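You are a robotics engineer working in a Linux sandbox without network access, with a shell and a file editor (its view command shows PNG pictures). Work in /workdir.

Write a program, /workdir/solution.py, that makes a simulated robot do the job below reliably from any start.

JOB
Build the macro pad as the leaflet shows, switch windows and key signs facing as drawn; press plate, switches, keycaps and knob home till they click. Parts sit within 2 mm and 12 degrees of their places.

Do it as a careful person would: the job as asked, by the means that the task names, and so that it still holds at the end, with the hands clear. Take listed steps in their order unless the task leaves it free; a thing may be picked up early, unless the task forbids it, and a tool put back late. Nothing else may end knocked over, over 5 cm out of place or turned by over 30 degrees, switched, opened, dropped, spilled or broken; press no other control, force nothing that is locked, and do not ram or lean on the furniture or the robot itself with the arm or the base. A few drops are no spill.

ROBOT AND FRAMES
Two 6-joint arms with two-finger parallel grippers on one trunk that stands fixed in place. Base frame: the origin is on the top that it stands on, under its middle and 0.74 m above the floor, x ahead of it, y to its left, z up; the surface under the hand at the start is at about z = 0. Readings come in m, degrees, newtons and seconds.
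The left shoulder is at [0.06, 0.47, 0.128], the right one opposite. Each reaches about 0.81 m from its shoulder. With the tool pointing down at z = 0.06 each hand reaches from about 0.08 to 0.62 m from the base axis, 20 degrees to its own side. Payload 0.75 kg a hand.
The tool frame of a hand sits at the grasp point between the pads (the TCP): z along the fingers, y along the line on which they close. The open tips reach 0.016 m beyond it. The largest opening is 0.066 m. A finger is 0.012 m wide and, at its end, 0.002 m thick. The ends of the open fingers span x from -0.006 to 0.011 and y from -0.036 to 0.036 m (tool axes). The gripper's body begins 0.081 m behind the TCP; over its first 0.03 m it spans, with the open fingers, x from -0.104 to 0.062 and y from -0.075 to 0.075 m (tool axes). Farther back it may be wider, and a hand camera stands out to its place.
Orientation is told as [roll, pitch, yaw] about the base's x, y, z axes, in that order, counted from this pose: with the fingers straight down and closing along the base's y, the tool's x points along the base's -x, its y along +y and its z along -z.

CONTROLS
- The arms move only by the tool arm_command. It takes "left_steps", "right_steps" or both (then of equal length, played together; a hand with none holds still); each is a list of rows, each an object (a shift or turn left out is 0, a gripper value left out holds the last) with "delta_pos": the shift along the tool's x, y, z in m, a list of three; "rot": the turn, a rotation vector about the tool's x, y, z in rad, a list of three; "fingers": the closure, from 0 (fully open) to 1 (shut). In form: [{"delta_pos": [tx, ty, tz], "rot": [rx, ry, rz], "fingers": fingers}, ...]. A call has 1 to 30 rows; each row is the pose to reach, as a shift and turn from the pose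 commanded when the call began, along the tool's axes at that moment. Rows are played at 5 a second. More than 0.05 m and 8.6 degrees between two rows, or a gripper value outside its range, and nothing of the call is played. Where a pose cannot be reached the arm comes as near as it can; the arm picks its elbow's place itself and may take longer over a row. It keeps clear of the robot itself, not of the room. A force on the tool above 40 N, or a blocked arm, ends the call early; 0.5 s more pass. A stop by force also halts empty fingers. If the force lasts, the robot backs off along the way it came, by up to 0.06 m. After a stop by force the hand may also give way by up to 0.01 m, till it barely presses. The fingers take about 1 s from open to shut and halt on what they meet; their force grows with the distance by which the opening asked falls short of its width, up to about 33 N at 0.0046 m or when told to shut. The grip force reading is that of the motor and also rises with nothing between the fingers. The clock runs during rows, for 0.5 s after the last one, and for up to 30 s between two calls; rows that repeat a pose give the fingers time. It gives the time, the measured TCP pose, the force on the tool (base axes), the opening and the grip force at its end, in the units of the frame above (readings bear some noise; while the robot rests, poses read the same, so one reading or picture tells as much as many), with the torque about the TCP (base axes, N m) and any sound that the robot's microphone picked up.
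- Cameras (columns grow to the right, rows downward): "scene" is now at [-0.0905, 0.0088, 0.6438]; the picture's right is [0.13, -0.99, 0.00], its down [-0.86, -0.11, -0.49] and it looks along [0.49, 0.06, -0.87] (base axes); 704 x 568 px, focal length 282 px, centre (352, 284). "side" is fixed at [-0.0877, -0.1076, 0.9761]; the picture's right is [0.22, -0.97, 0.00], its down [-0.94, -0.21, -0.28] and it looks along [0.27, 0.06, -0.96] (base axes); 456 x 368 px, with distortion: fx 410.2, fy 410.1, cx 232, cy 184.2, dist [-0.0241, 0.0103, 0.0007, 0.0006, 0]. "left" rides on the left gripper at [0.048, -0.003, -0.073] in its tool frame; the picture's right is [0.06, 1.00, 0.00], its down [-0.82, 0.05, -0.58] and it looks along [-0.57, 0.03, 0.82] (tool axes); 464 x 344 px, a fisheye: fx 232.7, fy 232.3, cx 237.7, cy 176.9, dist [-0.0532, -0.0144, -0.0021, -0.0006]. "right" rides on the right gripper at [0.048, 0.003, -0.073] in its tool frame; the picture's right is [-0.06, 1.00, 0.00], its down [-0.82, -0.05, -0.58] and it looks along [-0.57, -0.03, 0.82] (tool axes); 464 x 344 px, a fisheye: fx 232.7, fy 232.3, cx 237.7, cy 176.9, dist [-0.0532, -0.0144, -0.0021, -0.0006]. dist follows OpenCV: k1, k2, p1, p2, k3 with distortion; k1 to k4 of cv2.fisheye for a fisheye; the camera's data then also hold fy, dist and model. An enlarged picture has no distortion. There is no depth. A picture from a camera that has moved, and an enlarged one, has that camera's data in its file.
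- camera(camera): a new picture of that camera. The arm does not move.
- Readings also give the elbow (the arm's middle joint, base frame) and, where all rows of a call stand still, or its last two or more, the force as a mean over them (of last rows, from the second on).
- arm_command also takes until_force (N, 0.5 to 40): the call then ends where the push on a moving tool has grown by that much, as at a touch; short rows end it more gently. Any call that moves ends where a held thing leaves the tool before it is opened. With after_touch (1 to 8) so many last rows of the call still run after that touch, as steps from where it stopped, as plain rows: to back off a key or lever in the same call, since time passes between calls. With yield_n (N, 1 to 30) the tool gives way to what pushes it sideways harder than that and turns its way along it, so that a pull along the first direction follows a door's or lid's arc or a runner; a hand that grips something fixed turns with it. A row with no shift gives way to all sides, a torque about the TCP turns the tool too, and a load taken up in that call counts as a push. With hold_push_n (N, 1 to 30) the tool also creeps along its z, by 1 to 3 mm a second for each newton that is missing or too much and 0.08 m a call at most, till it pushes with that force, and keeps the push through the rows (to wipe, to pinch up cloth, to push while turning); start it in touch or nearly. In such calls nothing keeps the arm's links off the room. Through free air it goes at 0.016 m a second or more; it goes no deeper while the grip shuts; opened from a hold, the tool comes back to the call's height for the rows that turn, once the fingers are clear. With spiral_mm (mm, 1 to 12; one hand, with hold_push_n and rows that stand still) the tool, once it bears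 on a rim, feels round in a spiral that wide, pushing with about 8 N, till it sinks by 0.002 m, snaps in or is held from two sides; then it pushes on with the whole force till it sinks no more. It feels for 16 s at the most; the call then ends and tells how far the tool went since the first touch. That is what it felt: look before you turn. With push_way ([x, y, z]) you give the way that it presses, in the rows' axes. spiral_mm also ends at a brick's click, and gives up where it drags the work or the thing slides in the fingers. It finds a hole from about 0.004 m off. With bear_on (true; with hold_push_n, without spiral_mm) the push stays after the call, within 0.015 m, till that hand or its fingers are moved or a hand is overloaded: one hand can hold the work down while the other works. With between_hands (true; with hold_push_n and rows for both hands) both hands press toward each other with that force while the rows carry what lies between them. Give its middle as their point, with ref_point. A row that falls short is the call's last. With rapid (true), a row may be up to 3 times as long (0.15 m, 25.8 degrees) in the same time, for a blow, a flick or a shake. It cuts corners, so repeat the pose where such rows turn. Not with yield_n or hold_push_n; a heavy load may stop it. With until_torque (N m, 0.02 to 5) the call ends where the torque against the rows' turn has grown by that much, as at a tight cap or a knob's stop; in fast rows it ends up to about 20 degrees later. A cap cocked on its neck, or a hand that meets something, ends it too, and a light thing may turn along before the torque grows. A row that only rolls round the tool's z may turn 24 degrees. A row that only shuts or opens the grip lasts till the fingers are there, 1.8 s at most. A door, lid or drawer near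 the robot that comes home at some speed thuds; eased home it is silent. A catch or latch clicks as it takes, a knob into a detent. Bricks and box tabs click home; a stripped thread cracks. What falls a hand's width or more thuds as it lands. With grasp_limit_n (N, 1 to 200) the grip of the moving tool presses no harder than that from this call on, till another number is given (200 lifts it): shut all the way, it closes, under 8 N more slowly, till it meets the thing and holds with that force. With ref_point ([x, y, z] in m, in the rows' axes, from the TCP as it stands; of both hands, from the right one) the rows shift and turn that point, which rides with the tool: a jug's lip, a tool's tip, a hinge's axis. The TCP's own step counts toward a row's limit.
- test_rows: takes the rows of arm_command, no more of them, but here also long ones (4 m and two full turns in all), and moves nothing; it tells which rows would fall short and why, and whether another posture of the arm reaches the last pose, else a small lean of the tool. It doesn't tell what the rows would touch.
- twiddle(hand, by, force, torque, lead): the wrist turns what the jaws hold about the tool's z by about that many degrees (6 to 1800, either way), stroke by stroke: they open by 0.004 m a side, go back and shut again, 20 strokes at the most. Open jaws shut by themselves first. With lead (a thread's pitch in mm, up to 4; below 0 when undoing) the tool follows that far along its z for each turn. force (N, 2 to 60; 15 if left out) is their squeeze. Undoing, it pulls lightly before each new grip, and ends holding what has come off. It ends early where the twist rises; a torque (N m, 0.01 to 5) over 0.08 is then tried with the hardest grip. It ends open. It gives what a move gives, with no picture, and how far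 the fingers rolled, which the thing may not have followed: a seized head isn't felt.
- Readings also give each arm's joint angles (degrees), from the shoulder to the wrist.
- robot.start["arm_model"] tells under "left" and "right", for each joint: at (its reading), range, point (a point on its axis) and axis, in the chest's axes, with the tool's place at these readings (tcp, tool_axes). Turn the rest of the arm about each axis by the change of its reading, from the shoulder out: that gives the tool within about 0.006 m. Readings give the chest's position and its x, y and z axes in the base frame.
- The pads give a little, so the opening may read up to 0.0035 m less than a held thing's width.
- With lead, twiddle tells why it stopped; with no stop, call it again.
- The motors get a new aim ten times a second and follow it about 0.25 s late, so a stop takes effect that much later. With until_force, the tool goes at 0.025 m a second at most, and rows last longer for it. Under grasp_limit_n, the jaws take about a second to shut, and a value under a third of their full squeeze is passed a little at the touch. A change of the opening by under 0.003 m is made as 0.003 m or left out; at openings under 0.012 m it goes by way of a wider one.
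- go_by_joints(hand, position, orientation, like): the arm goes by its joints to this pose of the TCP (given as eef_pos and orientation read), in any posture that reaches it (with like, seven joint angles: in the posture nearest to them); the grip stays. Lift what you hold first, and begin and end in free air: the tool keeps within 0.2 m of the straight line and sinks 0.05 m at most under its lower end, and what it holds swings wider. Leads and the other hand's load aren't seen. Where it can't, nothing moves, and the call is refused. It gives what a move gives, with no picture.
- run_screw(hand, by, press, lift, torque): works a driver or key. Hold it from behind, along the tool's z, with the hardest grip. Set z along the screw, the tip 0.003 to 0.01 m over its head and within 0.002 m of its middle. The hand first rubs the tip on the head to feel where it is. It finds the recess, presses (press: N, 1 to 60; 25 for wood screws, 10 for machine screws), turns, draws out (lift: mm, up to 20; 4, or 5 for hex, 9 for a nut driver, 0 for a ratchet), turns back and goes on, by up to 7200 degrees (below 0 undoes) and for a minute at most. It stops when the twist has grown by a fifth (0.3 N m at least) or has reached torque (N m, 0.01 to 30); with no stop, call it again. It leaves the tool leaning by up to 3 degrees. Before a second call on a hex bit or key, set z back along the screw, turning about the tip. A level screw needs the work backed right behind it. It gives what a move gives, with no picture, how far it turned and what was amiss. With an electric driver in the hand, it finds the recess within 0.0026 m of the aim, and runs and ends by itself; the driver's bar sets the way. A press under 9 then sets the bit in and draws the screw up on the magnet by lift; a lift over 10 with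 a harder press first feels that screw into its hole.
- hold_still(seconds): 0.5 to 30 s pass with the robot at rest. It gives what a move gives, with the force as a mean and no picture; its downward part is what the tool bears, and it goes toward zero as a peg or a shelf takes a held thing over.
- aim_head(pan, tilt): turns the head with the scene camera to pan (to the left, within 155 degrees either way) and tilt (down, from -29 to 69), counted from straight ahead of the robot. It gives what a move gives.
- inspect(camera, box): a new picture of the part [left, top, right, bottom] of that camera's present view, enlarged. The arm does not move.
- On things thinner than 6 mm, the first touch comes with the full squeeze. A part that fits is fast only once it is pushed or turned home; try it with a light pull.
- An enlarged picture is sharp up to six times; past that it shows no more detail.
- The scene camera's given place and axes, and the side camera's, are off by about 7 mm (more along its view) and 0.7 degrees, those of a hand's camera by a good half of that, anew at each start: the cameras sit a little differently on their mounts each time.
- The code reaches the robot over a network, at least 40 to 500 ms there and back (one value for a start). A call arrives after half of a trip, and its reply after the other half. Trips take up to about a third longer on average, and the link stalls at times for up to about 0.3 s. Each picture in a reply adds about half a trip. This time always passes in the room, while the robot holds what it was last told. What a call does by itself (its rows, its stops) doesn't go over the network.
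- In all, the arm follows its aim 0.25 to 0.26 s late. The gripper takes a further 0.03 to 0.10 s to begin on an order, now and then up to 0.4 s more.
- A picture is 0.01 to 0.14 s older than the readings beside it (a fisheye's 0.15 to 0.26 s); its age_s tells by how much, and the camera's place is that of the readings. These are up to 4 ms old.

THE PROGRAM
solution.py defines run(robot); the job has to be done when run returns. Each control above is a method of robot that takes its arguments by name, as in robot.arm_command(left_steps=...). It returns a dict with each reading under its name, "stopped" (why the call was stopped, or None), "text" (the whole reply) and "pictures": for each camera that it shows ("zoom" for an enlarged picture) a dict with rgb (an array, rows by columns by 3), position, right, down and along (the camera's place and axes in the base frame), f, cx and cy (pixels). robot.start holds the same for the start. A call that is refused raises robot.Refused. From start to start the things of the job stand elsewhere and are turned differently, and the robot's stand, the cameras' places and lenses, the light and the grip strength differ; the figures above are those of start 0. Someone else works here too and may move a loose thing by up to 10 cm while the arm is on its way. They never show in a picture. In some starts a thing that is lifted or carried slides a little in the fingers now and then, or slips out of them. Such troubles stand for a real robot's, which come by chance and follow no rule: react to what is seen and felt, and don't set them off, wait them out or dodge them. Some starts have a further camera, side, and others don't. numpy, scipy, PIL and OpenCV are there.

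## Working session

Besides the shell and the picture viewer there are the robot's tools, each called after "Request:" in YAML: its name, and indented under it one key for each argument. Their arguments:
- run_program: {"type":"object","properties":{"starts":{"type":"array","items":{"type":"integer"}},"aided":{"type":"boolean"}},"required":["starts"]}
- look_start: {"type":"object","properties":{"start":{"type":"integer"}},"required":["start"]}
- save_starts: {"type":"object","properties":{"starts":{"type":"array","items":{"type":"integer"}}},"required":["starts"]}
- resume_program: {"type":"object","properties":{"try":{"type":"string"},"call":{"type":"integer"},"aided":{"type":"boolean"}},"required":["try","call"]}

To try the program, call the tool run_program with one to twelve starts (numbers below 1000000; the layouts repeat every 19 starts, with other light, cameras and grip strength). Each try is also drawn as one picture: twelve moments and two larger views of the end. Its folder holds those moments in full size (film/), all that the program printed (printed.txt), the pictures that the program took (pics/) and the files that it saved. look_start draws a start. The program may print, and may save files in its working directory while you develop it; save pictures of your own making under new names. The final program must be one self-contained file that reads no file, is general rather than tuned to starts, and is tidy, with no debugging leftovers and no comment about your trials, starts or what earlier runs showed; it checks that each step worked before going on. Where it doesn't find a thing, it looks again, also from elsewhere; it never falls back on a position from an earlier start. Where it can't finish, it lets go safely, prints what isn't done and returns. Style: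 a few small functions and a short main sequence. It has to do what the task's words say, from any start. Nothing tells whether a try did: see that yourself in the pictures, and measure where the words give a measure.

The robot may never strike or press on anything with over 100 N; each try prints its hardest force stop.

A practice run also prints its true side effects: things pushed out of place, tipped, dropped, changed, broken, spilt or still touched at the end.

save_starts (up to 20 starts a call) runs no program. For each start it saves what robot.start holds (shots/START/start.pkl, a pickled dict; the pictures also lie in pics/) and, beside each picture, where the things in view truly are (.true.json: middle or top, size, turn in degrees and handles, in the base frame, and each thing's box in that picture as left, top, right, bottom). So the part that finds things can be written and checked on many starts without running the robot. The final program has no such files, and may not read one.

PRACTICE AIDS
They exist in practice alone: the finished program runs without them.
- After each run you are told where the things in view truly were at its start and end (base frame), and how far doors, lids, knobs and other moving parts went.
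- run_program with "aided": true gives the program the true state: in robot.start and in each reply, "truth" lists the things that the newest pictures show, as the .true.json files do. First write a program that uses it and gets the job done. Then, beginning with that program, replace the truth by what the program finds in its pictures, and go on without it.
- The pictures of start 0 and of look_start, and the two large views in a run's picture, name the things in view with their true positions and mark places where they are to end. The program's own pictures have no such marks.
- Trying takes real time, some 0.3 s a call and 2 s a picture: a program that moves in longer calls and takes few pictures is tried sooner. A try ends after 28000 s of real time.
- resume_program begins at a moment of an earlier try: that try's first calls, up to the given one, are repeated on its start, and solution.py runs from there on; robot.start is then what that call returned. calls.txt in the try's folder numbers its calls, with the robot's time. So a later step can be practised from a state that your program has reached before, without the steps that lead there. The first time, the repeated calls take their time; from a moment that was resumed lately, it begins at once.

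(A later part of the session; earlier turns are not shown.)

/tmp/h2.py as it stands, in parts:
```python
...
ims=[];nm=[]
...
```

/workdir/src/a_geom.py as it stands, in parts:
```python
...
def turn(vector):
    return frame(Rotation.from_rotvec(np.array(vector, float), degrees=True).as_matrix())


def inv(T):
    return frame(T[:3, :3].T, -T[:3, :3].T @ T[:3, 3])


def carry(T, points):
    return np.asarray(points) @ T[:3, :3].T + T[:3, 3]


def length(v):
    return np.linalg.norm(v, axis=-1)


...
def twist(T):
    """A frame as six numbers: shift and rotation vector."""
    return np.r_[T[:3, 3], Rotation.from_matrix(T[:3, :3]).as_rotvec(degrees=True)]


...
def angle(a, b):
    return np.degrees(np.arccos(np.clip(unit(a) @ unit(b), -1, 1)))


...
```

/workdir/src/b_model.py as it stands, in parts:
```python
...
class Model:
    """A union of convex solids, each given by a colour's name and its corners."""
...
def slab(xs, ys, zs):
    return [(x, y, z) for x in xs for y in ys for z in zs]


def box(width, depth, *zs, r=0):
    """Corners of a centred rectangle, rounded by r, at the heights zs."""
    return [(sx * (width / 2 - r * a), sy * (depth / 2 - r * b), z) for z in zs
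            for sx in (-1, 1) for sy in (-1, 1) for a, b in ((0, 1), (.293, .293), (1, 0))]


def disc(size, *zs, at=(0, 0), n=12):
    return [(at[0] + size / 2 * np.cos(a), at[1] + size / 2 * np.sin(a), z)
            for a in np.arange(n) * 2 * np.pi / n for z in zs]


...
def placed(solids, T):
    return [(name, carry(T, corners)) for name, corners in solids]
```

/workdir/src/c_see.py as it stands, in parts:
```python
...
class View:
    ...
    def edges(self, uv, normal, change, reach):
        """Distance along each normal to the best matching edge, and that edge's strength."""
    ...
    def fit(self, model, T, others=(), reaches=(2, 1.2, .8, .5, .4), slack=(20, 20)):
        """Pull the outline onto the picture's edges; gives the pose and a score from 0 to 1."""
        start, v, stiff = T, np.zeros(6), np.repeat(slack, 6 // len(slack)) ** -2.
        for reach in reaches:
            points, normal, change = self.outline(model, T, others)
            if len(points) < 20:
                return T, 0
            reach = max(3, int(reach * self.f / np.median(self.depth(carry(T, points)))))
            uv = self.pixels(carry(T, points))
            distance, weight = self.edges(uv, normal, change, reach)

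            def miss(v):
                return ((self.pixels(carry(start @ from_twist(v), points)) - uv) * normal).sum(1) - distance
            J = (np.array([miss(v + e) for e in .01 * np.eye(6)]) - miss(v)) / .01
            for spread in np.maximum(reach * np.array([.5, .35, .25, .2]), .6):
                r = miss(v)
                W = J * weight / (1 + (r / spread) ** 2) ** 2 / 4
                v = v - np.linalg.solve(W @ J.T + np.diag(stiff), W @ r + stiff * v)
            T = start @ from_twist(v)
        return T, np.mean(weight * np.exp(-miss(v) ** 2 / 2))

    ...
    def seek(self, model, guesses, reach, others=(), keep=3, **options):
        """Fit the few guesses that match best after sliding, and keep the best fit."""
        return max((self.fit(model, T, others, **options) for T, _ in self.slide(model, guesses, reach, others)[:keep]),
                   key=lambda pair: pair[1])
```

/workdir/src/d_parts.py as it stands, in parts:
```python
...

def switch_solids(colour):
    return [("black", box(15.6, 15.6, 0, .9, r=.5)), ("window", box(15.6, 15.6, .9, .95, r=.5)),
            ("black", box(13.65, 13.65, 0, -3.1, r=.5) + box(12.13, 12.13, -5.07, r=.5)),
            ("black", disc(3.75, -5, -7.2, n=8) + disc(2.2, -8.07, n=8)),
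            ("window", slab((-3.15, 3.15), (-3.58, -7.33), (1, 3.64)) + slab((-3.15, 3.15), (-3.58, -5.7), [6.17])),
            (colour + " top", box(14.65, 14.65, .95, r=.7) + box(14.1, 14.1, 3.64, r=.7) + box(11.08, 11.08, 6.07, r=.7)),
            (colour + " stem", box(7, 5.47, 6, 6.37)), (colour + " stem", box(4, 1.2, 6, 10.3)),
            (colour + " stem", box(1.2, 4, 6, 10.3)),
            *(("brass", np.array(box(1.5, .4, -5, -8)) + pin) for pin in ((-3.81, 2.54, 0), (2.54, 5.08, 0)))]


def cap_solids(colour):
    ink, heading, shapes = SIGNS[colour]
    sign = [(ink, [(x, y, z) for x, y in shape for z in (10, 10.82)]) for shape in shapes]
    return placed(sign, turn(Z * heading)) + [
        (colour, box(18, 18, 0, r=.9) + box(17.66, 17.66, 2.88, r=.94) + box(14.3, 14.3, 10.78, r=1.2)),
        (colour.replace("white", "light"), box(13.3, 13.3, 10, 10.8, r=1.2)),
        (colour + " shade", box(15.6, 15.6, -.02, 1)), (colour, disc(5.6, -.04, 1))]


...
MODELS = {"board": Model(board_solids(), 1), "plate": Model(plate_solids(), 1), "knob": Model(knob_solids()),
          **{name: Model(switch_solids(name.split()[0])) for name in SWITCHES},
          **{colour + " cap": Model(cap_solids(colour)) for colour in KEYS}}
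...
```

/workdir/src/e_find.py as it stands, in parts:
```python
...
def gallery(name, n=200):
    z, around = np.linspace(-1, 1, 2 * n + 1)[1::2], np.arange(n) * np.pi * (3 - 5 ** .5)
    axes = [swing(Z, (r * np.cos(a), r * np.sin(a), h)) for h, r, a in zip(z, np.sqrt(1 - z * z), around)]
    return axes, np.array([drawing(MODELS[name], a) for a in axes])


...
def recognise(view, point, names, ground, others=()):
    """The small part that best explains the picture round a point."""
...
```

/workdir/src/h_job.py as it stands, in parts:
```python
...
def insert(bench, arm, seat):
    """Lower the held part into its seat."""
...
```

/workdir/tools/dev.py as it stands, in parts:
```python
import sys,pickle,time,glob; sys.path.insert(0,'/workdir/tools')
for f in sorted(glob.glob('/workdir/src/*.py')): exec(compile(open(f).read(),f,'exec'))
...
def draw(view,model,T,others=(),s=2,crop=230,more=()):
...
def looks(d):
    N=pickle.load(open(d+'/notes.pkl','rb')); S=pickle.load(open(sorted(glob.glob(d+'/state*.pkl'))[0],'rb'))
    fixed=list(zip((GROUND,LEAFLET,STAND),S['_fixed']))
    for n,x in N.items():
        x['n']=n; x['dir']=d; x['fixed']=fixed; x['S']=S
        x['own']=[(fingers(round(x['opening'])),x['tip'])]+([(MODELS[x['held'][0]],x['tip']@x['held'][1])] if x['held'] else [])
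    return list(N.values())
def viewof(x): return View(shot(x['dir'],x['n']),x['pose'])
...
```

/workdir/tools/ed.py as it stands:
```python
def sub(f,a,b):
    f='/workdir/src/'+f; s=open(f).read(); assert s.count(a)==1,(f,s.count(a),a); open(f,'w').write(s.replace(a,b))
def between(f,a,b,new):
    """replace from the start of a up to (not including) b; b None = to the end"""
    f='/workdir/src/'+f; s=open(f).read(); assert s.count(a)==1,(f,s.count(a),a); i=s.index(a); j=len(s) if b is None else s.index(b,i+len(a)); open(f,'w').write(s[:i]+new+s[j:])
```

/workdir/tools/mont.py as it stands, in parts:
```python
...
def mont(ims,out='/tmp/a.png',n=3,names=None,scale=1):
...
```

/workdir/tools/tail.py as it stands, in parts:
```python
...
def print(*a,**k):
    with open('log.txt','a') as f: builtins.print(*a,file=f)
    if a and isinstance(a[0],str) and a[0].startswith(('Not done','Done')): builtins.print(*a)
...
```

View /tmp/a.png

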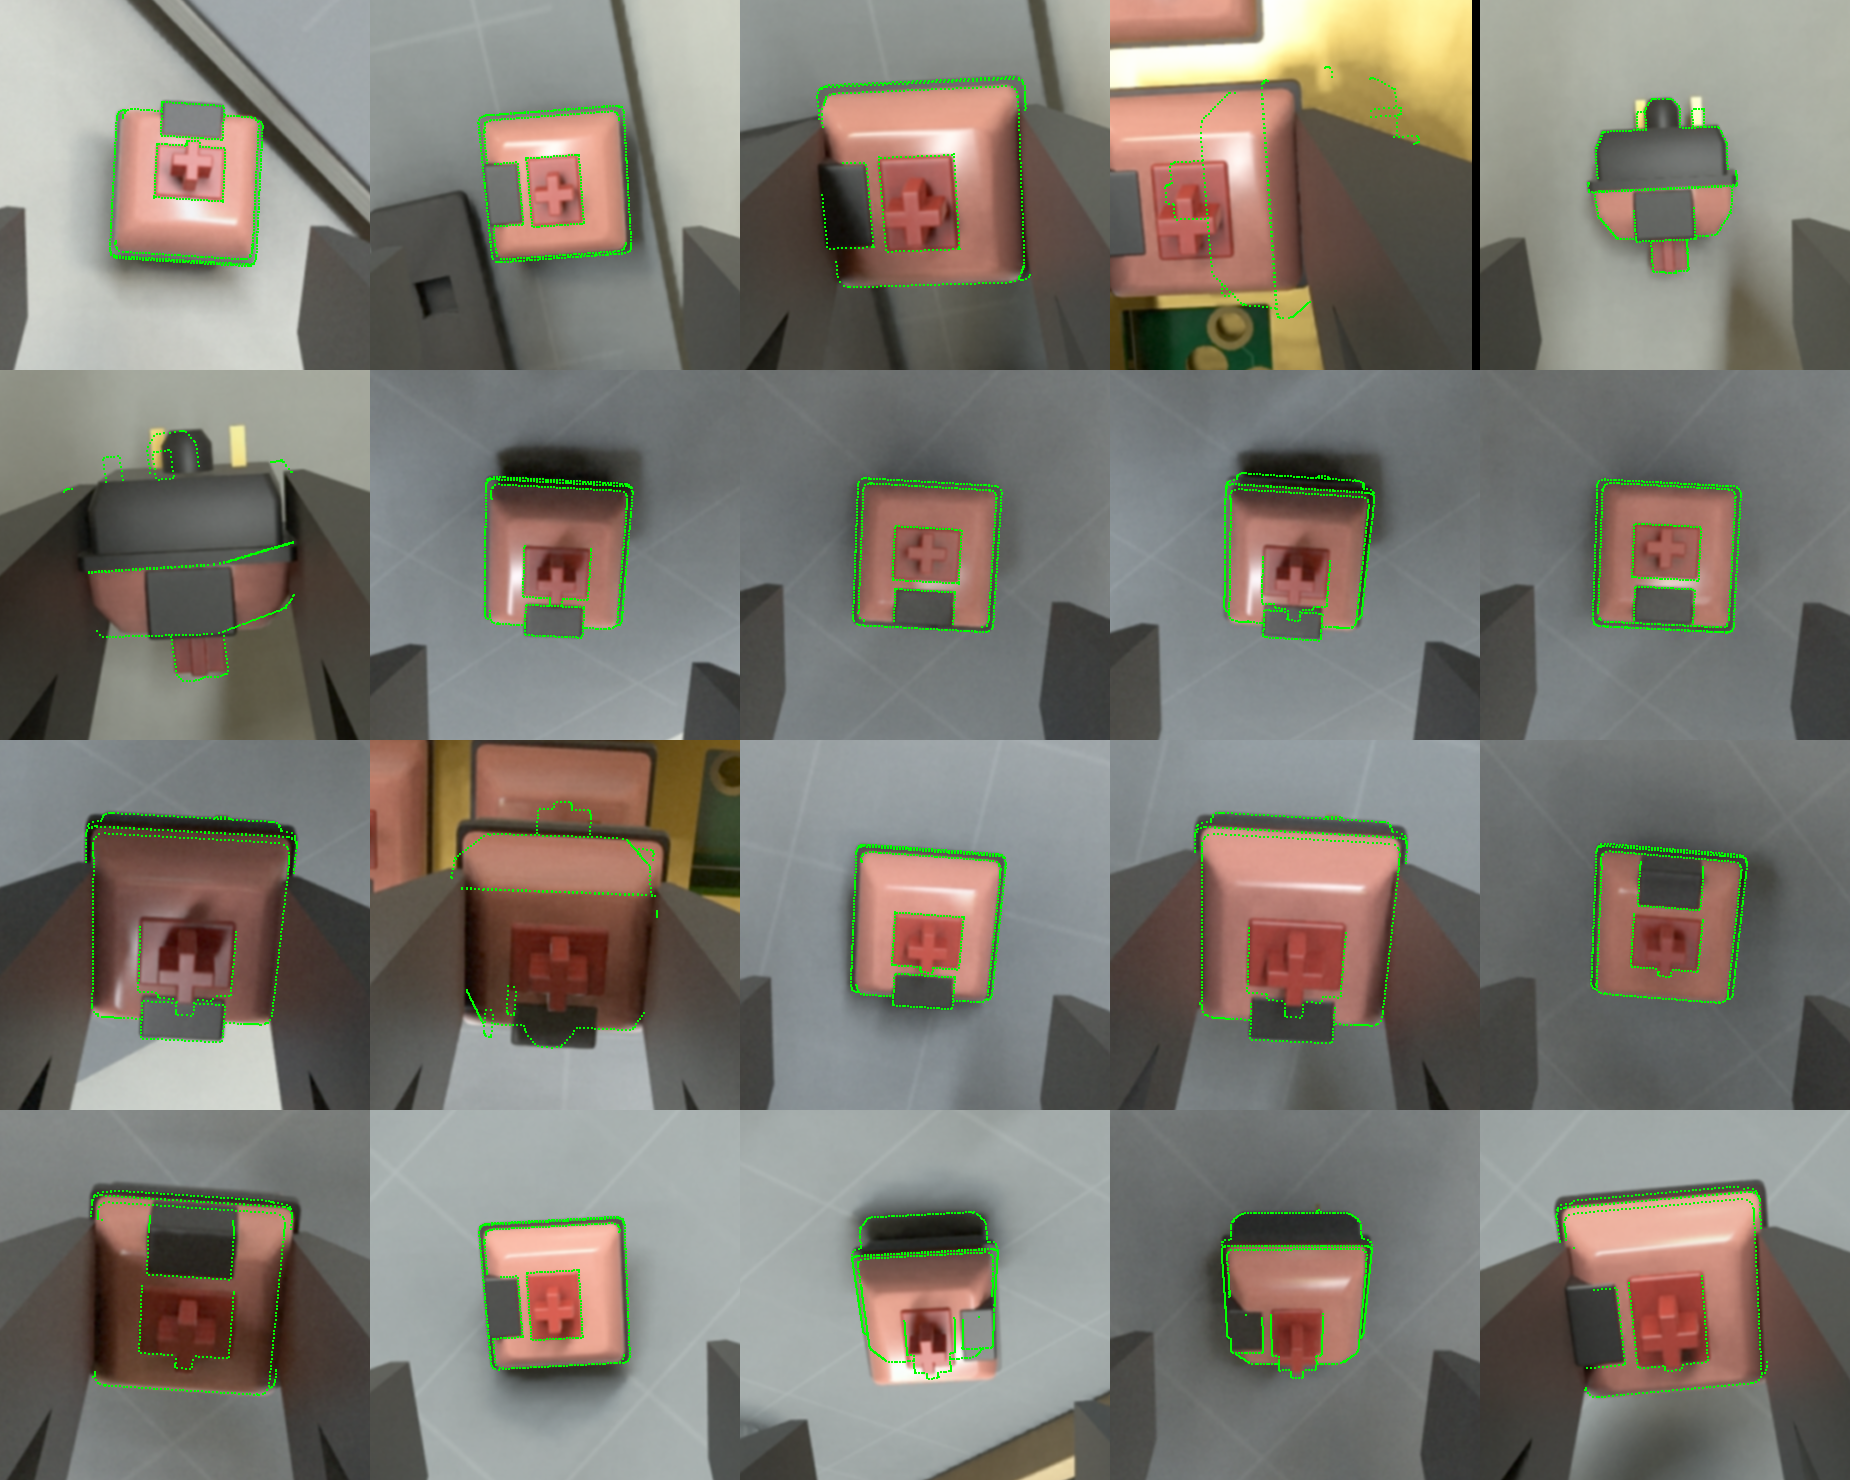

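```bash
cd /workdir; cat /tmp/h.sh; cat > /tmp/e.py <<'E'
import sys; sys.path.insert(0,'/workdir/tools')
from ed import *
between('d_parts.py','def switch_solids','def cap_solids','''def switch_solids(colour):
    cross = [(colour + shade, box(*size, 6, top)) for size in ((4, 1.27), (1.27, 4)) for shade, top in ((" stem", 10.25),)]
    return [("black", box(15.6, 15.6, 0, .85, r=.6)), ("window", box(15.6, 15.6, .85, .9, r=.6)),
            ("black", box(13.7, 13.7, 0, -3.3, r=.5) + box(12.13, 12.13, -5.07, r=.5)),
            ("black", disc(3.75, -5, -7.2, n=8) + disc(2.2, -8.1, n=8)), ("window", slab((-3.15, 3.15), (-3.65, -7.15), (1.3, 6.2))),
            (colour + " top", box(14.6, 14.6, .9, r=.7) + box(14.15, 14.15, 3.6, r=.7) + box(10.9, 10.9, 6.07, r=.7)),
            (colour + " stem", box(7, 5.47, 6, 6.37)), *cross,
            *((colour + " top", box(*size, 10.25, 10.3)) for size in ((4, 1.27), (1.27, 4))),
            *(("brass", np.array(box(1.3, .4, -5, -8)) + pin) for pin in ((-3.81, 2.54, 0), (2.54, 5.08, 0)))]


''')
sub('c_see.py','''            distance, weight = self.edges(uv, normal, change, reach)
''','''            distance, strength = self.edges(uv, normal, change, reach)
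            trust = np.interp(length(change[:, 1:]), (.05, .25), (1, TRUST))
            weight = strength * trust / trust.mean()
''')
E
python3 /tmp/e.py
cat > /tmp/t.py <<'E'
exec(open('/workdir/tools/dev.py').read())
L={x['n']:x for x in looks('runs/026_start1')}
V={n:viewof(L[n]) for n in (214,248,255,261,332,339,367,370,373,376,383,389,418,546,553,559,712,719,725,799,806,815,824,835)}
full=MODELS['red switch']
for cross,TRUST in ((0,1),(0,2.5),(1,1),(1,2.5)):
  MODELS['red switch']=M=full if cross else Model([s for i,s in enumerate(full.solids) if i not in(9,10)]); gallery.cache_clear()
  print('cross',cross,'trust',TRUST); ims=[]
  for n,v in V.items():
    x=L[n]
    if x['held']:
        held=Model(placed(M.solids,x['held'][1]))
        g=[x['tip']@turn(Y*a) for a in range(-12,13,4)]
        r=[v.seek(held,[T],5,x['own'][:1],slack=(3,.5,3,1,6,3)) for T in g]; T,s=max(r,key=lambda p:p[1]); P=T@x['held'][1]
        print('  H%d %.2f'%(n,s),twist(inv(x['tip'])@P)[:3],'p%.1f'%twist(inv(x['tip'])@P@turn(180*X)@turn(Z*0))[3:].dot([0,0,0]) ,'ax',(inv(x['tip'])@P)[:2,2]*57,' '.join('%.0f:%.2f'%((inv(x['tip'])@t@x['held'][1])[0,2]*57,q) for t,q in r))
    else:
        p=recognise(v,carry(x['tip'],[0,0,29]),['red switch'],None,x['own'][:1]); P=p.pose; print('  L%d %.2f t%.0f'%(n,p.score,angle(P[:3,2],Z)),twist(inv(x['tip'])@P)[:3])
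    ims.append(draw(v,M,P,x['own'][:1],s=1,crop=155))
mont(ims,n=6)
E
OMP_NUM_THREADS=1 timeout 560 python3 /tmp/t.py | sed 's/ p-\?0.0//'
```

```text
cd /workdir; export OMP_NUM_THREADS=1; python3 /tmp/h.py /tmp/h1.pkl 40 42 43 & python3 /tmp/h.py /tmp/h2.pkl 44 47 50; wait; python3 /tmp/h2.py
cross 0 trust 1
  L214 0.42 t0 [-3.33  1.91 28.49]
  L248 0.25 t37 [-2.41  1.11 32.97]
  H255 0.69 [-0.09 -0.39 -1.36] ax [11.55 -1.43] 12:0.69 12:0.69 11:0.68 11:0.68 17:0.56 15:0.58 -1:0.54
  H261 0.68 [-0.04 -0.21 -1.45] ax [11.31 -2.89] 24:0.65 12:0.67 12:0.68 17:0.48 11:0.68 11:0.68 11:0.68
  L332 0.68 t105 [-0.05 -0.75 27.84]
  H339 0.79 [ 1.35 -0.23 -2.92] ax [-54.42  -0.29] -52:0.65 -52:0.65 -54:0.79 -54:0.78 -54:0.79 -54:0.79 -54:0.79
  L367 0.50 t31 [ 3.97 -0.86 31.69]
  L370 0.68 t31 [-2.46  0.85 29.33]
  L373 0.42 t19 [ 2.43  0.09 29.97]
  L376 0.74 t31 [-2.46 -0.36 29.  ]
  H383 0.61 [0.43 0.01 1.67] ax [-5.96  0.22] -6:0.61 -6:0.61 -6:0.59 -6:0.59 -6:0.59 -6:0.59 -6:0.59
  H389 0.60 [0.25 0.04 1.92] ax [-4.23  0.18] -4:0.60 2:0.51 1:0.51 -4:0.59 -4:0.59 -5:0.59 -5:0.59
  H418 0.62 [-0.98  0.34  4.15] ax [ 1.45 -0.08] -1:0.51 -4:0.61 1:0.62 1:0.61 -4:0.61 -4:0.61 -4:0.61
  L546 0.64 t31 [ 0.06  1.28 29.95]
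  H553 0.59 [-0.28  0.01  0.97] ax [-6.02  0.08] -6:0.59 -6:0.59 -6:0.59 -6:0.59 -6:0.59 -6:0.59 -6:0.59
  H559 0.60 [-0.41 -0.01  1.03] ax [-4.58  0.27] 2:0.56 2:0.59 2:0.60 2:0.54 2:0.52 -5:0.59 -5:0.60
  L712 0.73 t0 [ 1.23 -0.6  27.14]
  H719 0.59 [-0.07 -0.04 -0.14] ax [-4.55 -0.98] -4:0.59 -4:0.59 -5:0.59 -5:0.59 -5:0.59 -5:0.59 -5:0.59
  H725 0.55 [-1.65 -0.27  2.64] ax [ 2.8  -0.07] 3:0.46 3:0.48 3:0.55 3:0.53 3:0.48 2:0.52 -9:0.54
  L799 0.75 t31 [-4.71 -2.56 40.87]
  L806 0.48 t4 [ 5.64 -2.85 34.62]
  L815 0.70 t35 [-1.07  0.03 30.26]
  L824 0.75 t30 [-2.44 -0.66 37.46]
  H835 0.65 [-0.61 -0.1   2.88] ax [19.16  0.02] 19:0.65 -3:0.64 -3:0.64 -3:0.64 -3:0.64 -4:0.64 -4:0.64
cross 0 trust 2.5
  L214 0.42 t0 [-3.35  1.91 28.6 ]
  L248 0.25 t33 [-2.4   1.1  33.06]
  H255 0.72 [-0.18 -0.43 -1.18] ax [11.51 -1.21] 12:0.72 12:0.72 12:0.72 12:0.72 12:0.72 12:0.72 11:0.72
  H261 0.69 [-0.09 -0.25 -1.37] ax [11.38 -2.66] 23:0.63 12:0.69 12:0.69 11:0.69 11:0.69 11:0.69 11:0.69
  L332 0.67 t105 [-0.08 -0.75 27.89]
  H339 0.77 [ 1.35 -0.23 -2.9 ] ax [-54.43  -0.25] -52:0.67 -52:0.67 -54:0.77 -54:0.77 -54:0.77 -54:0.77 -54:0.77
  L367 0.54 t31 [ 3.98 -0.86 31.68]
  L370 0.68 t31 [-2.41  0.85 29.21]
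  L373 0.39 t20 [ 2.91  0.09 29.72]
  L376 0.73 t31 [-2.46 -0.36 28.97]
  H383 0.64 [ 0.72 -0.01  1.13] ax [-0.44  0.38] -0:0.64 -0:0.64 -0:0.64 -0:0.64 -0:0.64 -6:0.52 -6:0.52
  H389 0.53 [0.15 0.07 2.16] ax [-4.14  0.09] -4:0.53 -4:0.52 1:0.44 -4:0.52 -4:0.53 -4:0.52 -4:0.52
  H418 0.54 [0.45 0.07 1.41] ax [-4.29  0.26] 2:0.53 2:0.53 1:0.51 1:0.53 -4:0.54 -4:0.54 -4:0.54
  L546 0.68 t31 [ 0.07  1.28 29.91]
  H553 0.50 [-0.3   0.02  1.  ] ax [-5.85  0.03] -6:0.50 -6:0.50 -6:0.50 -6:0.50 -5:0.48 -6:0.49 -6:0.50
  H559 0.53 [-0.39 -0.02  0.98] ax [-4.56  0.34] 2:0.52 2:0.52 2:0.52 2:0.52 2:0.50 -5:0.53 -5:0.53
  L712 0.77 t1 [ 1.26 -0.6  27.11]
  H719 0.67 [ 0.17 -0.02 -0.49] ax [ 0.51 -1.26] 1:0.66 1:0.66 1:0.66 1:0.66 1:0.66 1:0.67 1:0.65
  H725 0.63 [ 0.21 -0.02 -0.73] ax [ 1.22 -1.3 ] 4:0.47 1:0.63 1:0.59 1:0.52 4:0.49 3:0.49 -9:0.49
  L799 0.74 t30 [-4.74 -2.56 40.88]
  L806 0.48 t32 [ 3.57 -2.62 33.54]
  L815 0.74 t31 [-1.15  0.03 30.57]
  L824 0.75 t31 [-2.44 -0.65 37.45]
  H835 0.66 [ 0.38 -0.16  1.21] ax [2.12 1.52] 19:0.56 2:0.66 2:0.66 2:0.66 2:0.65 -2:0.38 -2:0.38
cross 1 trust 1
  L214 0.39 t1 [-3.37  1.91 28.47]
  L248 0.24 t34 [-2.43  1.02 33.58]
  H255 0.65 [-0.17 -0.38 -1.17] ax [11.17 -1.73] 23:0.54 11:0.64 13:0.55 13:0.55 11:0.65 13:0.56 3:0.53
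  H261 0.60 [-0.47 -0.46 -0.7 ] ax [22.92 -1.38] 23:0.60 23:0.60 23:0.60 13:0.55 13:0.54 13:0.54 13:0.54
  L332 0.69 t105 [-0.05 -0.76 27.81]
  H339 0.79 [ 1.45 -0.22 -3.15] ax [-54.39  -0.26] -52:0.67 -52:0.67 -52:0.67 -54:0.78 -54:0.78 -54:0.79 -55:0.53
  L367 0.49 t31 [ 3.97 -0.86 31.7 ]
  L370 0.63 t31 [-2.46  0.85 29.34]
  L373 0.41 t19 [ 2.43  0.09 29.94]
  L376 0.68 t31 [-2.47 -0.37 29.02]
  H383 0.63 [ 0.72 -0.    1.08] ax [-0.55  0.26] 0:0.62 0:0.61 0:0.61 -1:0.63 -1:0.63 -6:0.55 -6:0.55
  H389 0.54 [0.28 0.03 1.9 ] ax [-4.62  0.24] 2:0.49 2:0.49 2:0.49 -4:0.54 -4:0.54 -4:0.54 -5:0.54
  H418 0.57 [-0.99  0.34  4.16] ax [ 1.73 -0.52] 2:0.57 1:0.52 1:0.54 1:0.51 -4:0.56 -4:0.56 -18:0.32
  L546 0.64 t31 [ 0.07  1.28 29.9 ]
  H553 0.54 [-0.18  0.01  0.83] ax [-6.7   0.06] 2:0.52 -6:0.54 -5:0.53 -6:0.54 -7:0.54 -7:0.54 -7:0.54
  H559 0.59 [-1.87 -0.22  3.58] ax [1.98 1.33] 2:0.58 2:0.59 2:0.54 -4:0.55 -5:0.55 -5:0.55 -5:0.55
  L712 0.69 t1 [ 1.25 -0.6  27.13]
  H719 0.56 [-1.79 -0.27  3.02] ax [2.19 0.1 ] 2:0.56 2:0.56 3:0.52 -5:0.55 -5:0.55 -5:0.56 -5:0.55
  H725 0.55 [-0.06 -0.02 -0.46] ax [-2.93 -1.22] 2:0.53 -3:0.54 -3:0.55 -3:0.55 -9:0.53 -9:0.53 -9:0.53
  L799 0.73 t31 [-4.7  -2.56 40.86]
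  L806 0.46 t4 [ 5.72 -2.81 34.35]
  L815 0.66 t35 [-1.07  0.03 30.26]
  L824 0.73 t31 [-2.42 -0.66 37.45]
  H835 0.62 [ 0.36 -0.16  1.15] ax [2.89 1.74] 19:0.52 4:0.61 4:0.61 3:0.62 4:0.62 4:0.62 -3:0.56
cross 1 trust 2.5
  L214 0.39 t1 [-3.39  1.91 28.6 ]
  L248 0.25 t35 [-1.13  2.75 30.06]
  H255 0.68 [-0.18 -0.42 -1.15] ax [11.17 -1.48] 24:0.42 11:0.67 11:0.68 11:0.68 11:0.67 11:0.67 3:0.53
  H261 0.64 [-0.1  -0.32 -1.33] ax [11.12 -1.94] 23:0.56 23:0.56 20:0.51 11:0.64 11:0.64 11:0.64 11:0.64
  L332 0.68 t105 [-0.05 -0.75 27.82]
  H339 0.77 [ 1.43 -0.22 -3.14] ax [-54.34  -0.26] -52:0.68 -52:0.68 -52:0.68 -54:0.77 -54:0.77 -54:0.77 -55:0.57
  L367 0.51 t31 [ 3.99 -0.85 31.68]
  L370 0.63 t31 [-2.45  0.85 29.32]
  L373 0.34 t19 [ 2.91  0.09 29.8 ]
  L376 0.67 t32 [-2.47 -0.37 29.  ]
  H383 0.62 [0.77 0.01 0.99] ax [-0.6  0.1] -1:0.62 -1:0.62 -1:0.62 -1:0.62 -1:0.62 -1:0.62 -1:0.62
  H389 0.49 [0.56 0.04 1.74] ax [-7.34  0.21] 3:0.46 2:0.45 2:0.45 1:0.42 -4:0.47 -4:0.47 -7:0.49
  H418 0.49 [0.53 0.06 1.28] ax [-4.72  0.32] 2:0.49 1:0.45 1:0.46 1:0.45 -5:0.49 -5:0.49 -18:0.27
  L546 0.68 t31 [ 0.06  1.28 29.95]
  H553 0.63 [0.07 0.01 0.2 ] ax [-0.07  0.07] -0:0.63 -0:0.63 -0:0.63 -0:0.63 -0:0.63 -6:0.46 -6:0.46
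  H559 0.53 [-1.97 -0.22  3.87] ax [1.66 1.34] 2:0.52 2:0.53 2:0.51 -4:0.48 -4:0.48 -5:0.49 -5:0.49
  L712 0.72 t1 [ 1.28 -0.6  27.09]
  H719 0.63 [ 0.11 -0.04 -0.39] ax [ 0.94 -1.03] 1:0.63 1:0.62 1:0.63 -5:0.48 -5:0.49 -5:0.49 -6:0.49
  H725 0.65 [ 0.18 -0.02 -0.69] ax [ 1.44 -1.23] 1:0.65 1:0.64 -3:0.48 -9:0.49 -9:0.49 -9:0.49 -9:0.49
  L799 0.73 t31 [-4.72 -2.57 40.86]
  L806 0.46 t31 [ 3.61 -2.62 33.46]
  L815 0.73 t31 [-1.19  0.04 30.69]
  L824 0.72 t31 [-2.43 -0.66 37.43]
  H835 0.68 [ 0.34 -0.17  1.26] ax [2.6  1.74] 19:0.46 3:0.67 3:0.68 3:0.67 3:0.67 3:0.67 3:0.66
```

View /tmp/a.png

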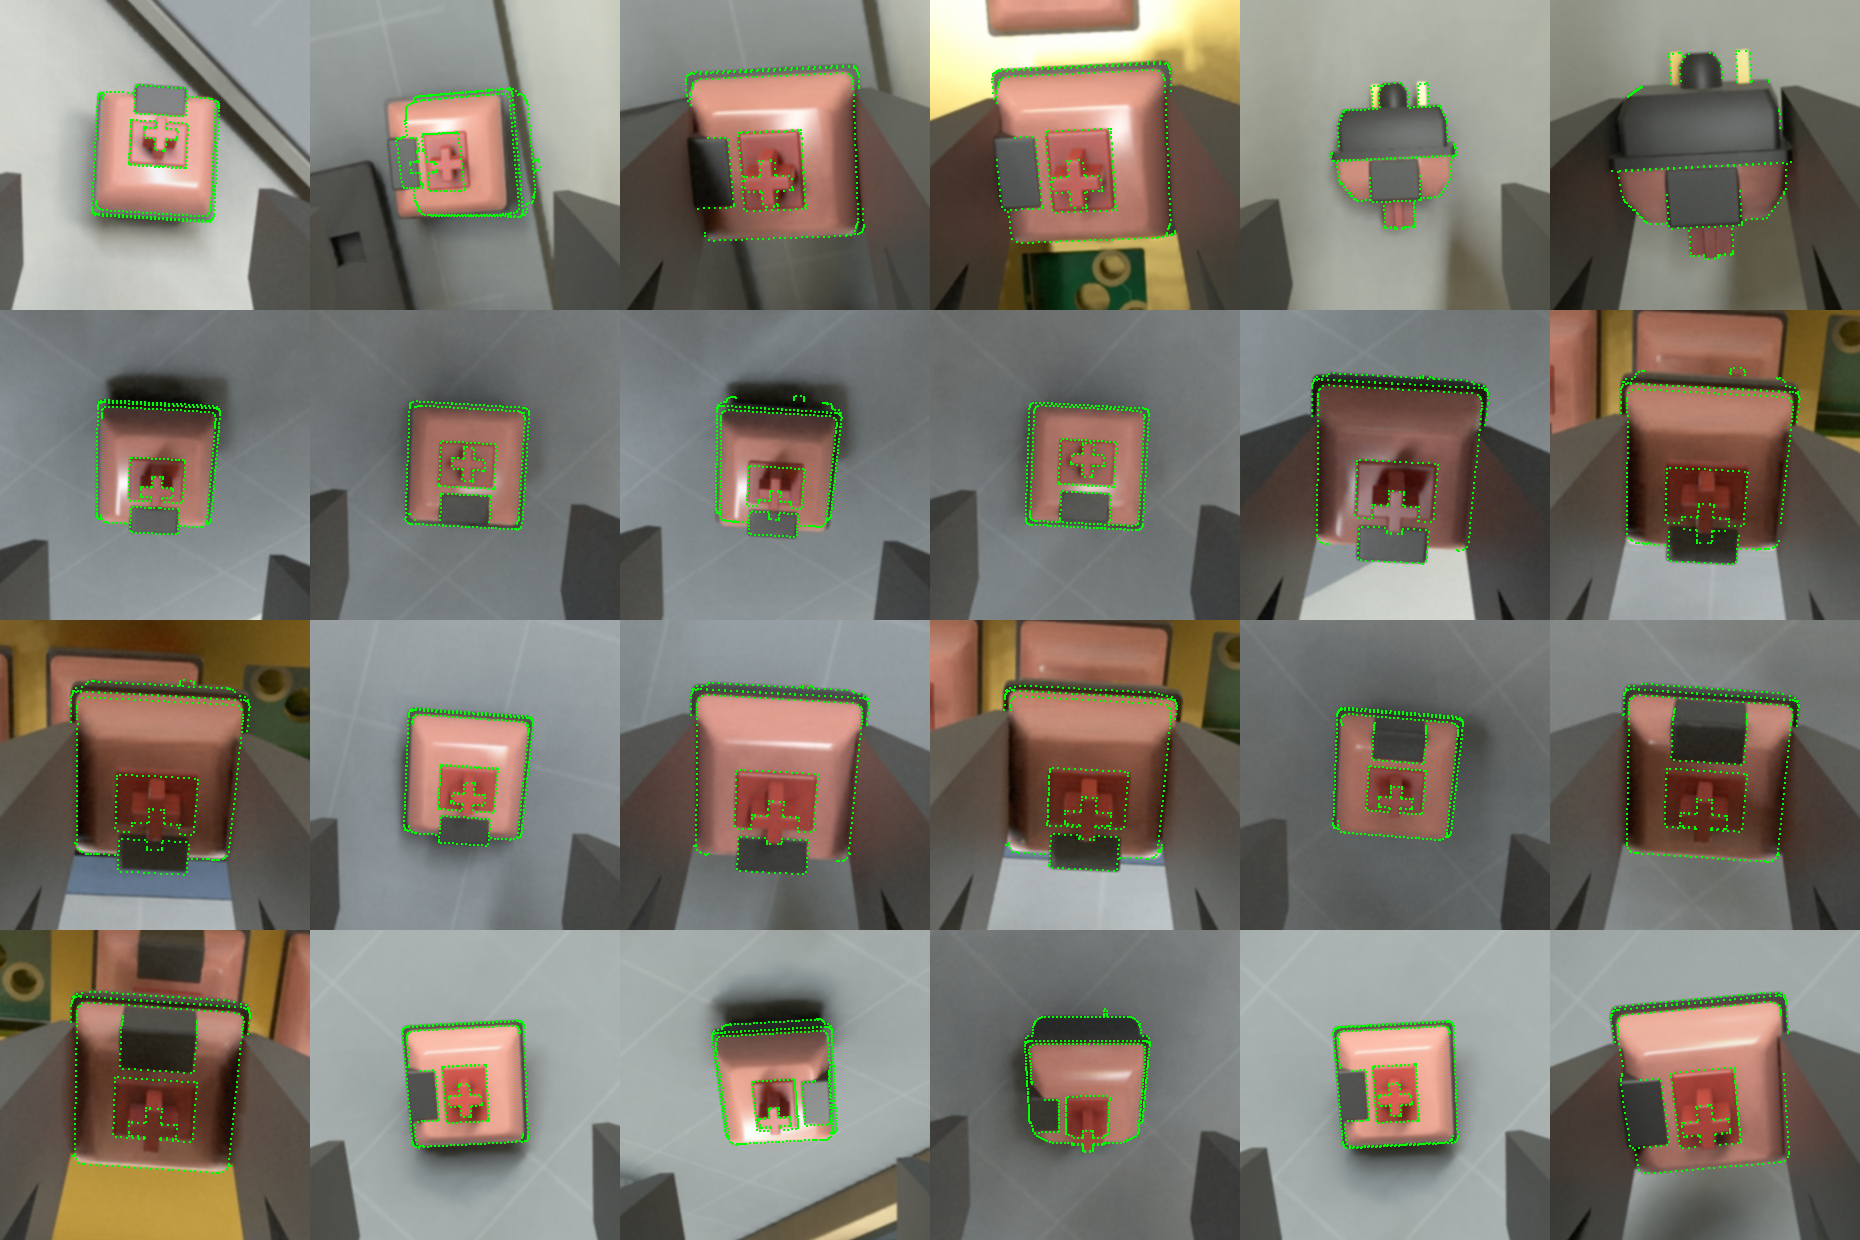

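```bash
cd /workdir; cat > /tmp/e.py <<'E'
import sys; sys.path.insert(0,'/workdir/tools')
from ed import *
between('d_parts.py','def switch_solids','def cap_solids','''def switch_solids(colour):
    return [("black", box(15.6, 15.6, 0, .9, r=.6)), ("black", box(13.7, 13.7, 0, -3.3, r=.5) + box(12.13, 12.13, -5.07, r=.5)),
            ("black", disc(3.75, -5, -7.2, n=8) + disc(2.2, -8.1, n=8)), ("window", slab((-3.15, 3.15), (-3.65, -7.15), (1.3, 6.2))),
            (colour + " top", box(14.6, 14.6, .9, r=.7) + box(14.15, 14.15, 3.6, r=.7) + box(10.9, 10.9, 6.07, r=.7)),
            *((colour + " stem", box(*size)) for size in ((7, 5.47, 6, 6.37), (4, 1.27, 6, 10.3), (1.27, 4, 6, 10.3))),
            *(("brass", np.array(box(1.3, .4, -5, -8)) + pin) for pin in ((-3.81, 2.54, 0), (2.54, 5.08, 0)))]


''')
E
python3 /tmp/e.py
sed -i 's/for cross,TRUST in .*/for cross,TRUST in ((1,1),(1,2),(1,3)):/; s/range(-12,13,4)/(-8,-4,0,4,8)/' /tmp/t.py
OMP_NUM_THREADS=1 timeout 560 python3 /tmp/t.py | sed 's/ p-\?0.0//'
```

```text
cross 1 trust 1
  L214 0.43 t0 [-3.34  1.91 28.59]
  L248 0.45 t1 [-1.68 -0.33 31.7 ]
  H255 0.78 [-0.07 -0.46 -1.35] ax [11.3 -0.9] 12:0.78 11:0.78 11:0.78 11:0.78 11:0.78
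  H261 0.78 [-0.15 -0.4  -1.25] ax [11.38 -1.39] 11:0.78 11:0.78 11:0.78 11:0.78 11:0.78
  L332 0.69 t105 [-0.07 -0.76 27.93]
  H339 0.81 [ 1.38 -0.23 -2.99] ax [-54.38  -0.3 ] -54:0.81 -54:0.81 -54:0.81 -54:0.81 -54:0.81
  L367 0.59 t31 [ 3.98 -0.86 31.68]
  L370 0.70 t32 [-2.41  0.85 29.21]
  L373 0.57 t31 [ 2.1   0.1  29.99]
  L376 0.74 t31 [-2.46 -0.36 28.99]
  H383 0.71 [ 0.76 -0.    0.99] ax [-0.25  0.32] -0:0.71 -0:0.71 -0:0.71 -0:0.71 -0:0.71
  H389 0.63 [ 0.68 -0.01  0.98] ax [2.14 0.51] 2:0.63 2:0.62 2:0.63 2:0.62 2:0.62
  H418 0.67 [0.63 0.04 1.14] ax [2.15 0.44] 2:0.67 2:0.67 2:0.66 2:0.66 2:0.66
  L546 0.75 t31 [ 0.05  1.28 29.93]
  H553 0.75 [0.08 0.01 0.19] ax [-0.2  -0.01] -0:0.75 -0:0.75 -0:0.75 -0:0.75 -0:0.75
  H559 0.67 [-0.14 -0.02  0.46] ax [1.98 0.31] 2:0.67 1:0.67 1:0.67 1:0.67 1:0.66
  L712 0.84 t1 [ 1.23 -0.6  27.17]
  H719 0.70 [ 0.15 -0.03 -0.47] ax [ 0.84 -1.19] 1:0.69 1:0.69 1:0.69 1:0.69 1:0.70
  H725 0.64 [ 0.24 -0.02 -0.79] ax [ 1.45 -1.3 ] 1:0.64 1:0.64 1:0.64 1:0.64 1:0.64
  L799 0.73 t30 [-4.81 -2.57 41.02]
  L806 0.42 t7 [ 5.69 -2.79 34.25]
  L815 0.80 t31 [-1.21  0.03 30.71]
  L824 0.74 t30 [-2.51 -0.66 37.56]
  H835 0.78 [ 0.25 -0.11  1.38] ax [2.8  1.03] 19:0.57 3:0.78 3:0.78 3:0.78 3:0.78
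cross 1 trust 2
  L214 0.44 t0 [-3.37  1.91 28.66]
  L248 0.48 t1 [-1.72 -0.33 31.81]
  H255 0.79 [-0.1  -0.48 -1.3 ] ax [11.44 -0.75] 12:0.79 11:0.79 11:0.79 11:0.79 11:0.79
  H261 0.79 [-0.15 -0.43 -1.23] ax [11.32 -1.13] 12:0.79 11:0.79 11:0.79 11:0.79 11:0.79
  L332 0.67 t105 [-0.08 -0.75 27.96]
  H339 0.79 [ 1.38 -0.23 -2.97] ax [-54.39  -0.28] -54:0.79 -54:0.79 -54:0.79 -54:0.79 -54:0.79
  L367 0.61 t31 [ 3.98 -0.85 31.69]
  L370 0.71 t32 [-2.36  0.85 29.04]
  L373 0.58 t31 [ 2.13  0.1  29.91]
  L376 0.74 t32 [-2.45 -0.36 28.94]
  H383 0.68 [ 0.75 -0.    1.05] ax [-0.21  0.33] -0:0.68 -0:0.68 -0:0.68 -0:0.67 -0:0.67
  H389 0.60 [0.71 0.01 1.08] ax [0.97 0.42] 1:0.60 1:0.60 1:0.60 1:0.60 0:0.59
  H418 0.64 [0.66 0.06 1.12] ax [1.76 0.34] 2:0.64 2:0.64 2:0.64 2:0.64 1:0.64
  L546 0.76 t31 [ 0.04  1.29 30.01]
  H553 0.71 [0.08 0.01 0.21] ax [-0.33 -0.05] -0:0.71 -0:0.71 -0:0.71 -0:0.71 -0:0.71
  H559 0.66 [-0.03 -0.02  0.39] ax [0.66 0.27] 1:0.66 1:0.66 0:0.66 0:0.65 0:0.65
  L712 0.84 t1 [ 1.26 -0.6  27.13]
  H719 0.68 [ 0.2  -0.03 -0.56] ax [ 0.72 -1.13] 1:0.68 1:0.68 1:0.68 1:0.68 1:0.68
  H725 0.64 [ 0.31 -0.01 -0.83] ax [ 0.95 -1.33] 1:0.59 1:0.64 1:0.59 1:0.64 1:0.64
  L799 0.74 t30 [-4.79 -2.56 40.98]
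  L806 0.42 t6 [ 5.74 -2.8  34.31]
  L815 0.81 t31 [-1.21  0.03 30.75]
  L824 0.75 t30 [-2.49 -0.66 37.53]
  H835 0.77 [ 0.31 -0.12  1.35] ax [2.21 1.14] 19:0.50 2:0.77 2:0.77 2:0.77 2:0.77
cross 1 trust 3
  L214 0.45 t0 [-3.38  1.92 28.69]
  L248 0.49 t1 [-1.74 -0.32 31.87]
  H255 0.79 [-0.12 -0.48 -1.27] ax [11.4  -0.74] 12:0.79 12:0.79 11:0.79 11:0.79 11:0.79
  H261 0.79 [-0.16 -0.44 -1.23] ax [11.39 -1.12] 12:0.79 11:0.79 11:0.79 11:0.79 11:0.79
  L332 0.67 t105 [-0.05 -0.74 27.91]
  H339 0.79 [ 1.39 -0.23 -2.96] ax [-54.41  -0.26] -54:0.79 -54:0.79 -54:0.79 -54:0.79 -54:0.79
  L367 0.62 t31 [ 3.97 -0.85 31.71]
  L370 0.72 t32 [-2.3   0.84 28.68]
  L373 0.59 t31 [ 2.14  0.1  29.88]
  L376 0.73 t32 [-2.44 -0.36 28.9 ]
  H383 0.67 [ 0.77 -0.01  1.03] ax [-0.49  0.35] -0:0.66 -0:0.66 -0:0.67 -0:0.66 -0:0.66
  H389 0.58 [0.78 0.02 0.99] ax [0.31 0.33] 0:0.58 0:0.58 -0:0.57 -0:0.57 -0:0.58
  H418 0.64 [0.69 0.06 1.08] ax [1.6 0.3] 2:0.63 2:0.64 1:0.63 1:0.63 1:0.63
  L546 0.76 t31 [ 0.03  1.29 30.08]
  H553 0.70 [0.09 0.02 0.21] ax [-0.39 -0.05] -0:0.70 -0:0.70 -0:0.70 -0:0.70 -0:0.70
  H559 0.67 [ 0.02 -0.02  0.33] ax [0.27 0.26] 0:0.66 0:0.66 0:0.66 0:0.67 0:0.67
  L712 0.85 t1 [ 1.27 -0.6  27.1 ]
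  H719 0.68 [ 0.25 -0.02 -0.61] ax [ 0.39 -1.2 ] 1:0.67 1:0.67 0:0.67 0:0.67 0:0.68
  H725 0.59 [ 0.34 -0.02 -0.93] ax [ 1.03 -1.32] 1:0.59 1:0.58 1:0.58 1:0.58 1:0.58
  L799 0.74 t31 [-4.78 -2.56 40.97]
  L806 0.43 t6 [ 5.85 -2.79 34.22]
  L815 0.81 t31 [-1.21  0.03 30.75]
  L824 0.75 t30 [-2.49 -0.65 37.52]
  H835 0.77 [ 0.32 -0.13  1.33] ax [2.18 1.16] 19:0.48 2:0.77 2:0.77 2:0.76 2:0.76
```

```bash
cd /workdir; cat > /tmp/e.py <<'E'
import sys; sys.path.insert(0,'/workdir/tools')
from ed import *
sub('c_see.py','''            distance, strength = self.edges(uv, normal, change, reach)
            trust = np.interp(length(change[:, 1:]), (.05, .25), (1, TRUST))
            weight = strength * trust / trust.mean()
''','''            distance, weight = self.edges(uv, normal, change, reach)
''')
E
python3 /tmp/e.py; cat /tmp/h.py /tmp/h2.py | head -60; time bash /tmp/h.sh 2>&1 | tail -30
```

```text
exec(open('tools/dev.py').read())
G=[(GROUND,ORIGIN)]; R=[]
for d in sys.argv[2:]:
    d='runs/024_start'+d; A=[x for x in looks(d) if 'target' in x]
    for x in A:
        v=viewof(x); p=x['target'][1]
        if v.f/v.depth(p)>6: continue
        for name,q,tilt in true_parts(x):
            if name not in SMALL or length(q-p)>45: continue
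            uv=v.pixels(q+np.array(box(24,24,-8,8)))
            if (uv<0).any() or (uv>v.size).any(): continue
            if np.isfinite(v.trace(x['own'],uv)[0]).any(): continue
            k=recognise(v,q+[2,2,0],SMALL,G,x['own']); T,s=v.fit(k.model,k.pose,x['own'],reaches=(.4,))
            R.append((d,x['n'],name,q,tilt,k.name,k.pose,k.score,s))
pickle.dump(R,open(sys.argv[1],'wb'))
exec(open('tools/dev.py').read())
R=pickle.load(open('/tmp/h1.pkl','rb'))+pickle.load(open('/tmp/h2.pkl','rb')); L={d:{x['n']:x for x in looks(d)} for d in {r[0] for r in R}}
from collections import defaultdict
S=defaultdict(list); bad=[]; err=[]
for d,n,name,q,tilt,kn,T,sc,s in R:
    k=Part(kn,T,sc); ok=kn==name and abs(angle(T[:3,2],Z)-tilt)<8 and length(k.middle-q)<8
    if ok: S[name.split()[1] if 'white' not in name else 'white',tilt>0].append(sc); err.append(k.middle-q)
    if not ok or sc<.5: bad.append((d,n,name,q,tilt,k,s))
for k,v in S.items(): print(k,len(v),np.percentile(v,[0,10,50,90]))
print(np.mean(err,0),np.std(err,0),len(bad),'of',len(R))
ims=[];nm=[]
for d,n,name,q,tilt,k,s in bad[:24]:
    v=viewof(L[d][n]); ims.append(np.hstack([crop(v,k.middle,17,130),cv2.resize(draw(v,k.model,k.pose,s=2,crop=int(34*v.f/v.depth(q))),(130,130),interpolation=cv2.INTER_AREA)])); nm.append(f'{d[-2:]}.{n} t{tilt} {k.name[:3]} {angle(k.pose[:3,2],Z):.0f} {k.score:.2f} o{s:.2f}')
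mont(ims,n=6,names=nm)
('switch', False) 35 [0.44 0.48 0.58 0.78]
('cap', False) 29 [0.74 0.77 0.83 0.87]
('switch', True) 16 [0.44 0.48 0.63 0.8 ]
('white', False) 3 [0.57 0.58 0.62 0.67]
('cap', True) 4 [0.56 0.56 0.59 0.63]
[ 0.15 -0.35  0.43] [1.3  2.28 2.14] 15 of 92
real	0m27.546s
user	0m49.733s
sys	0m0.278s
```

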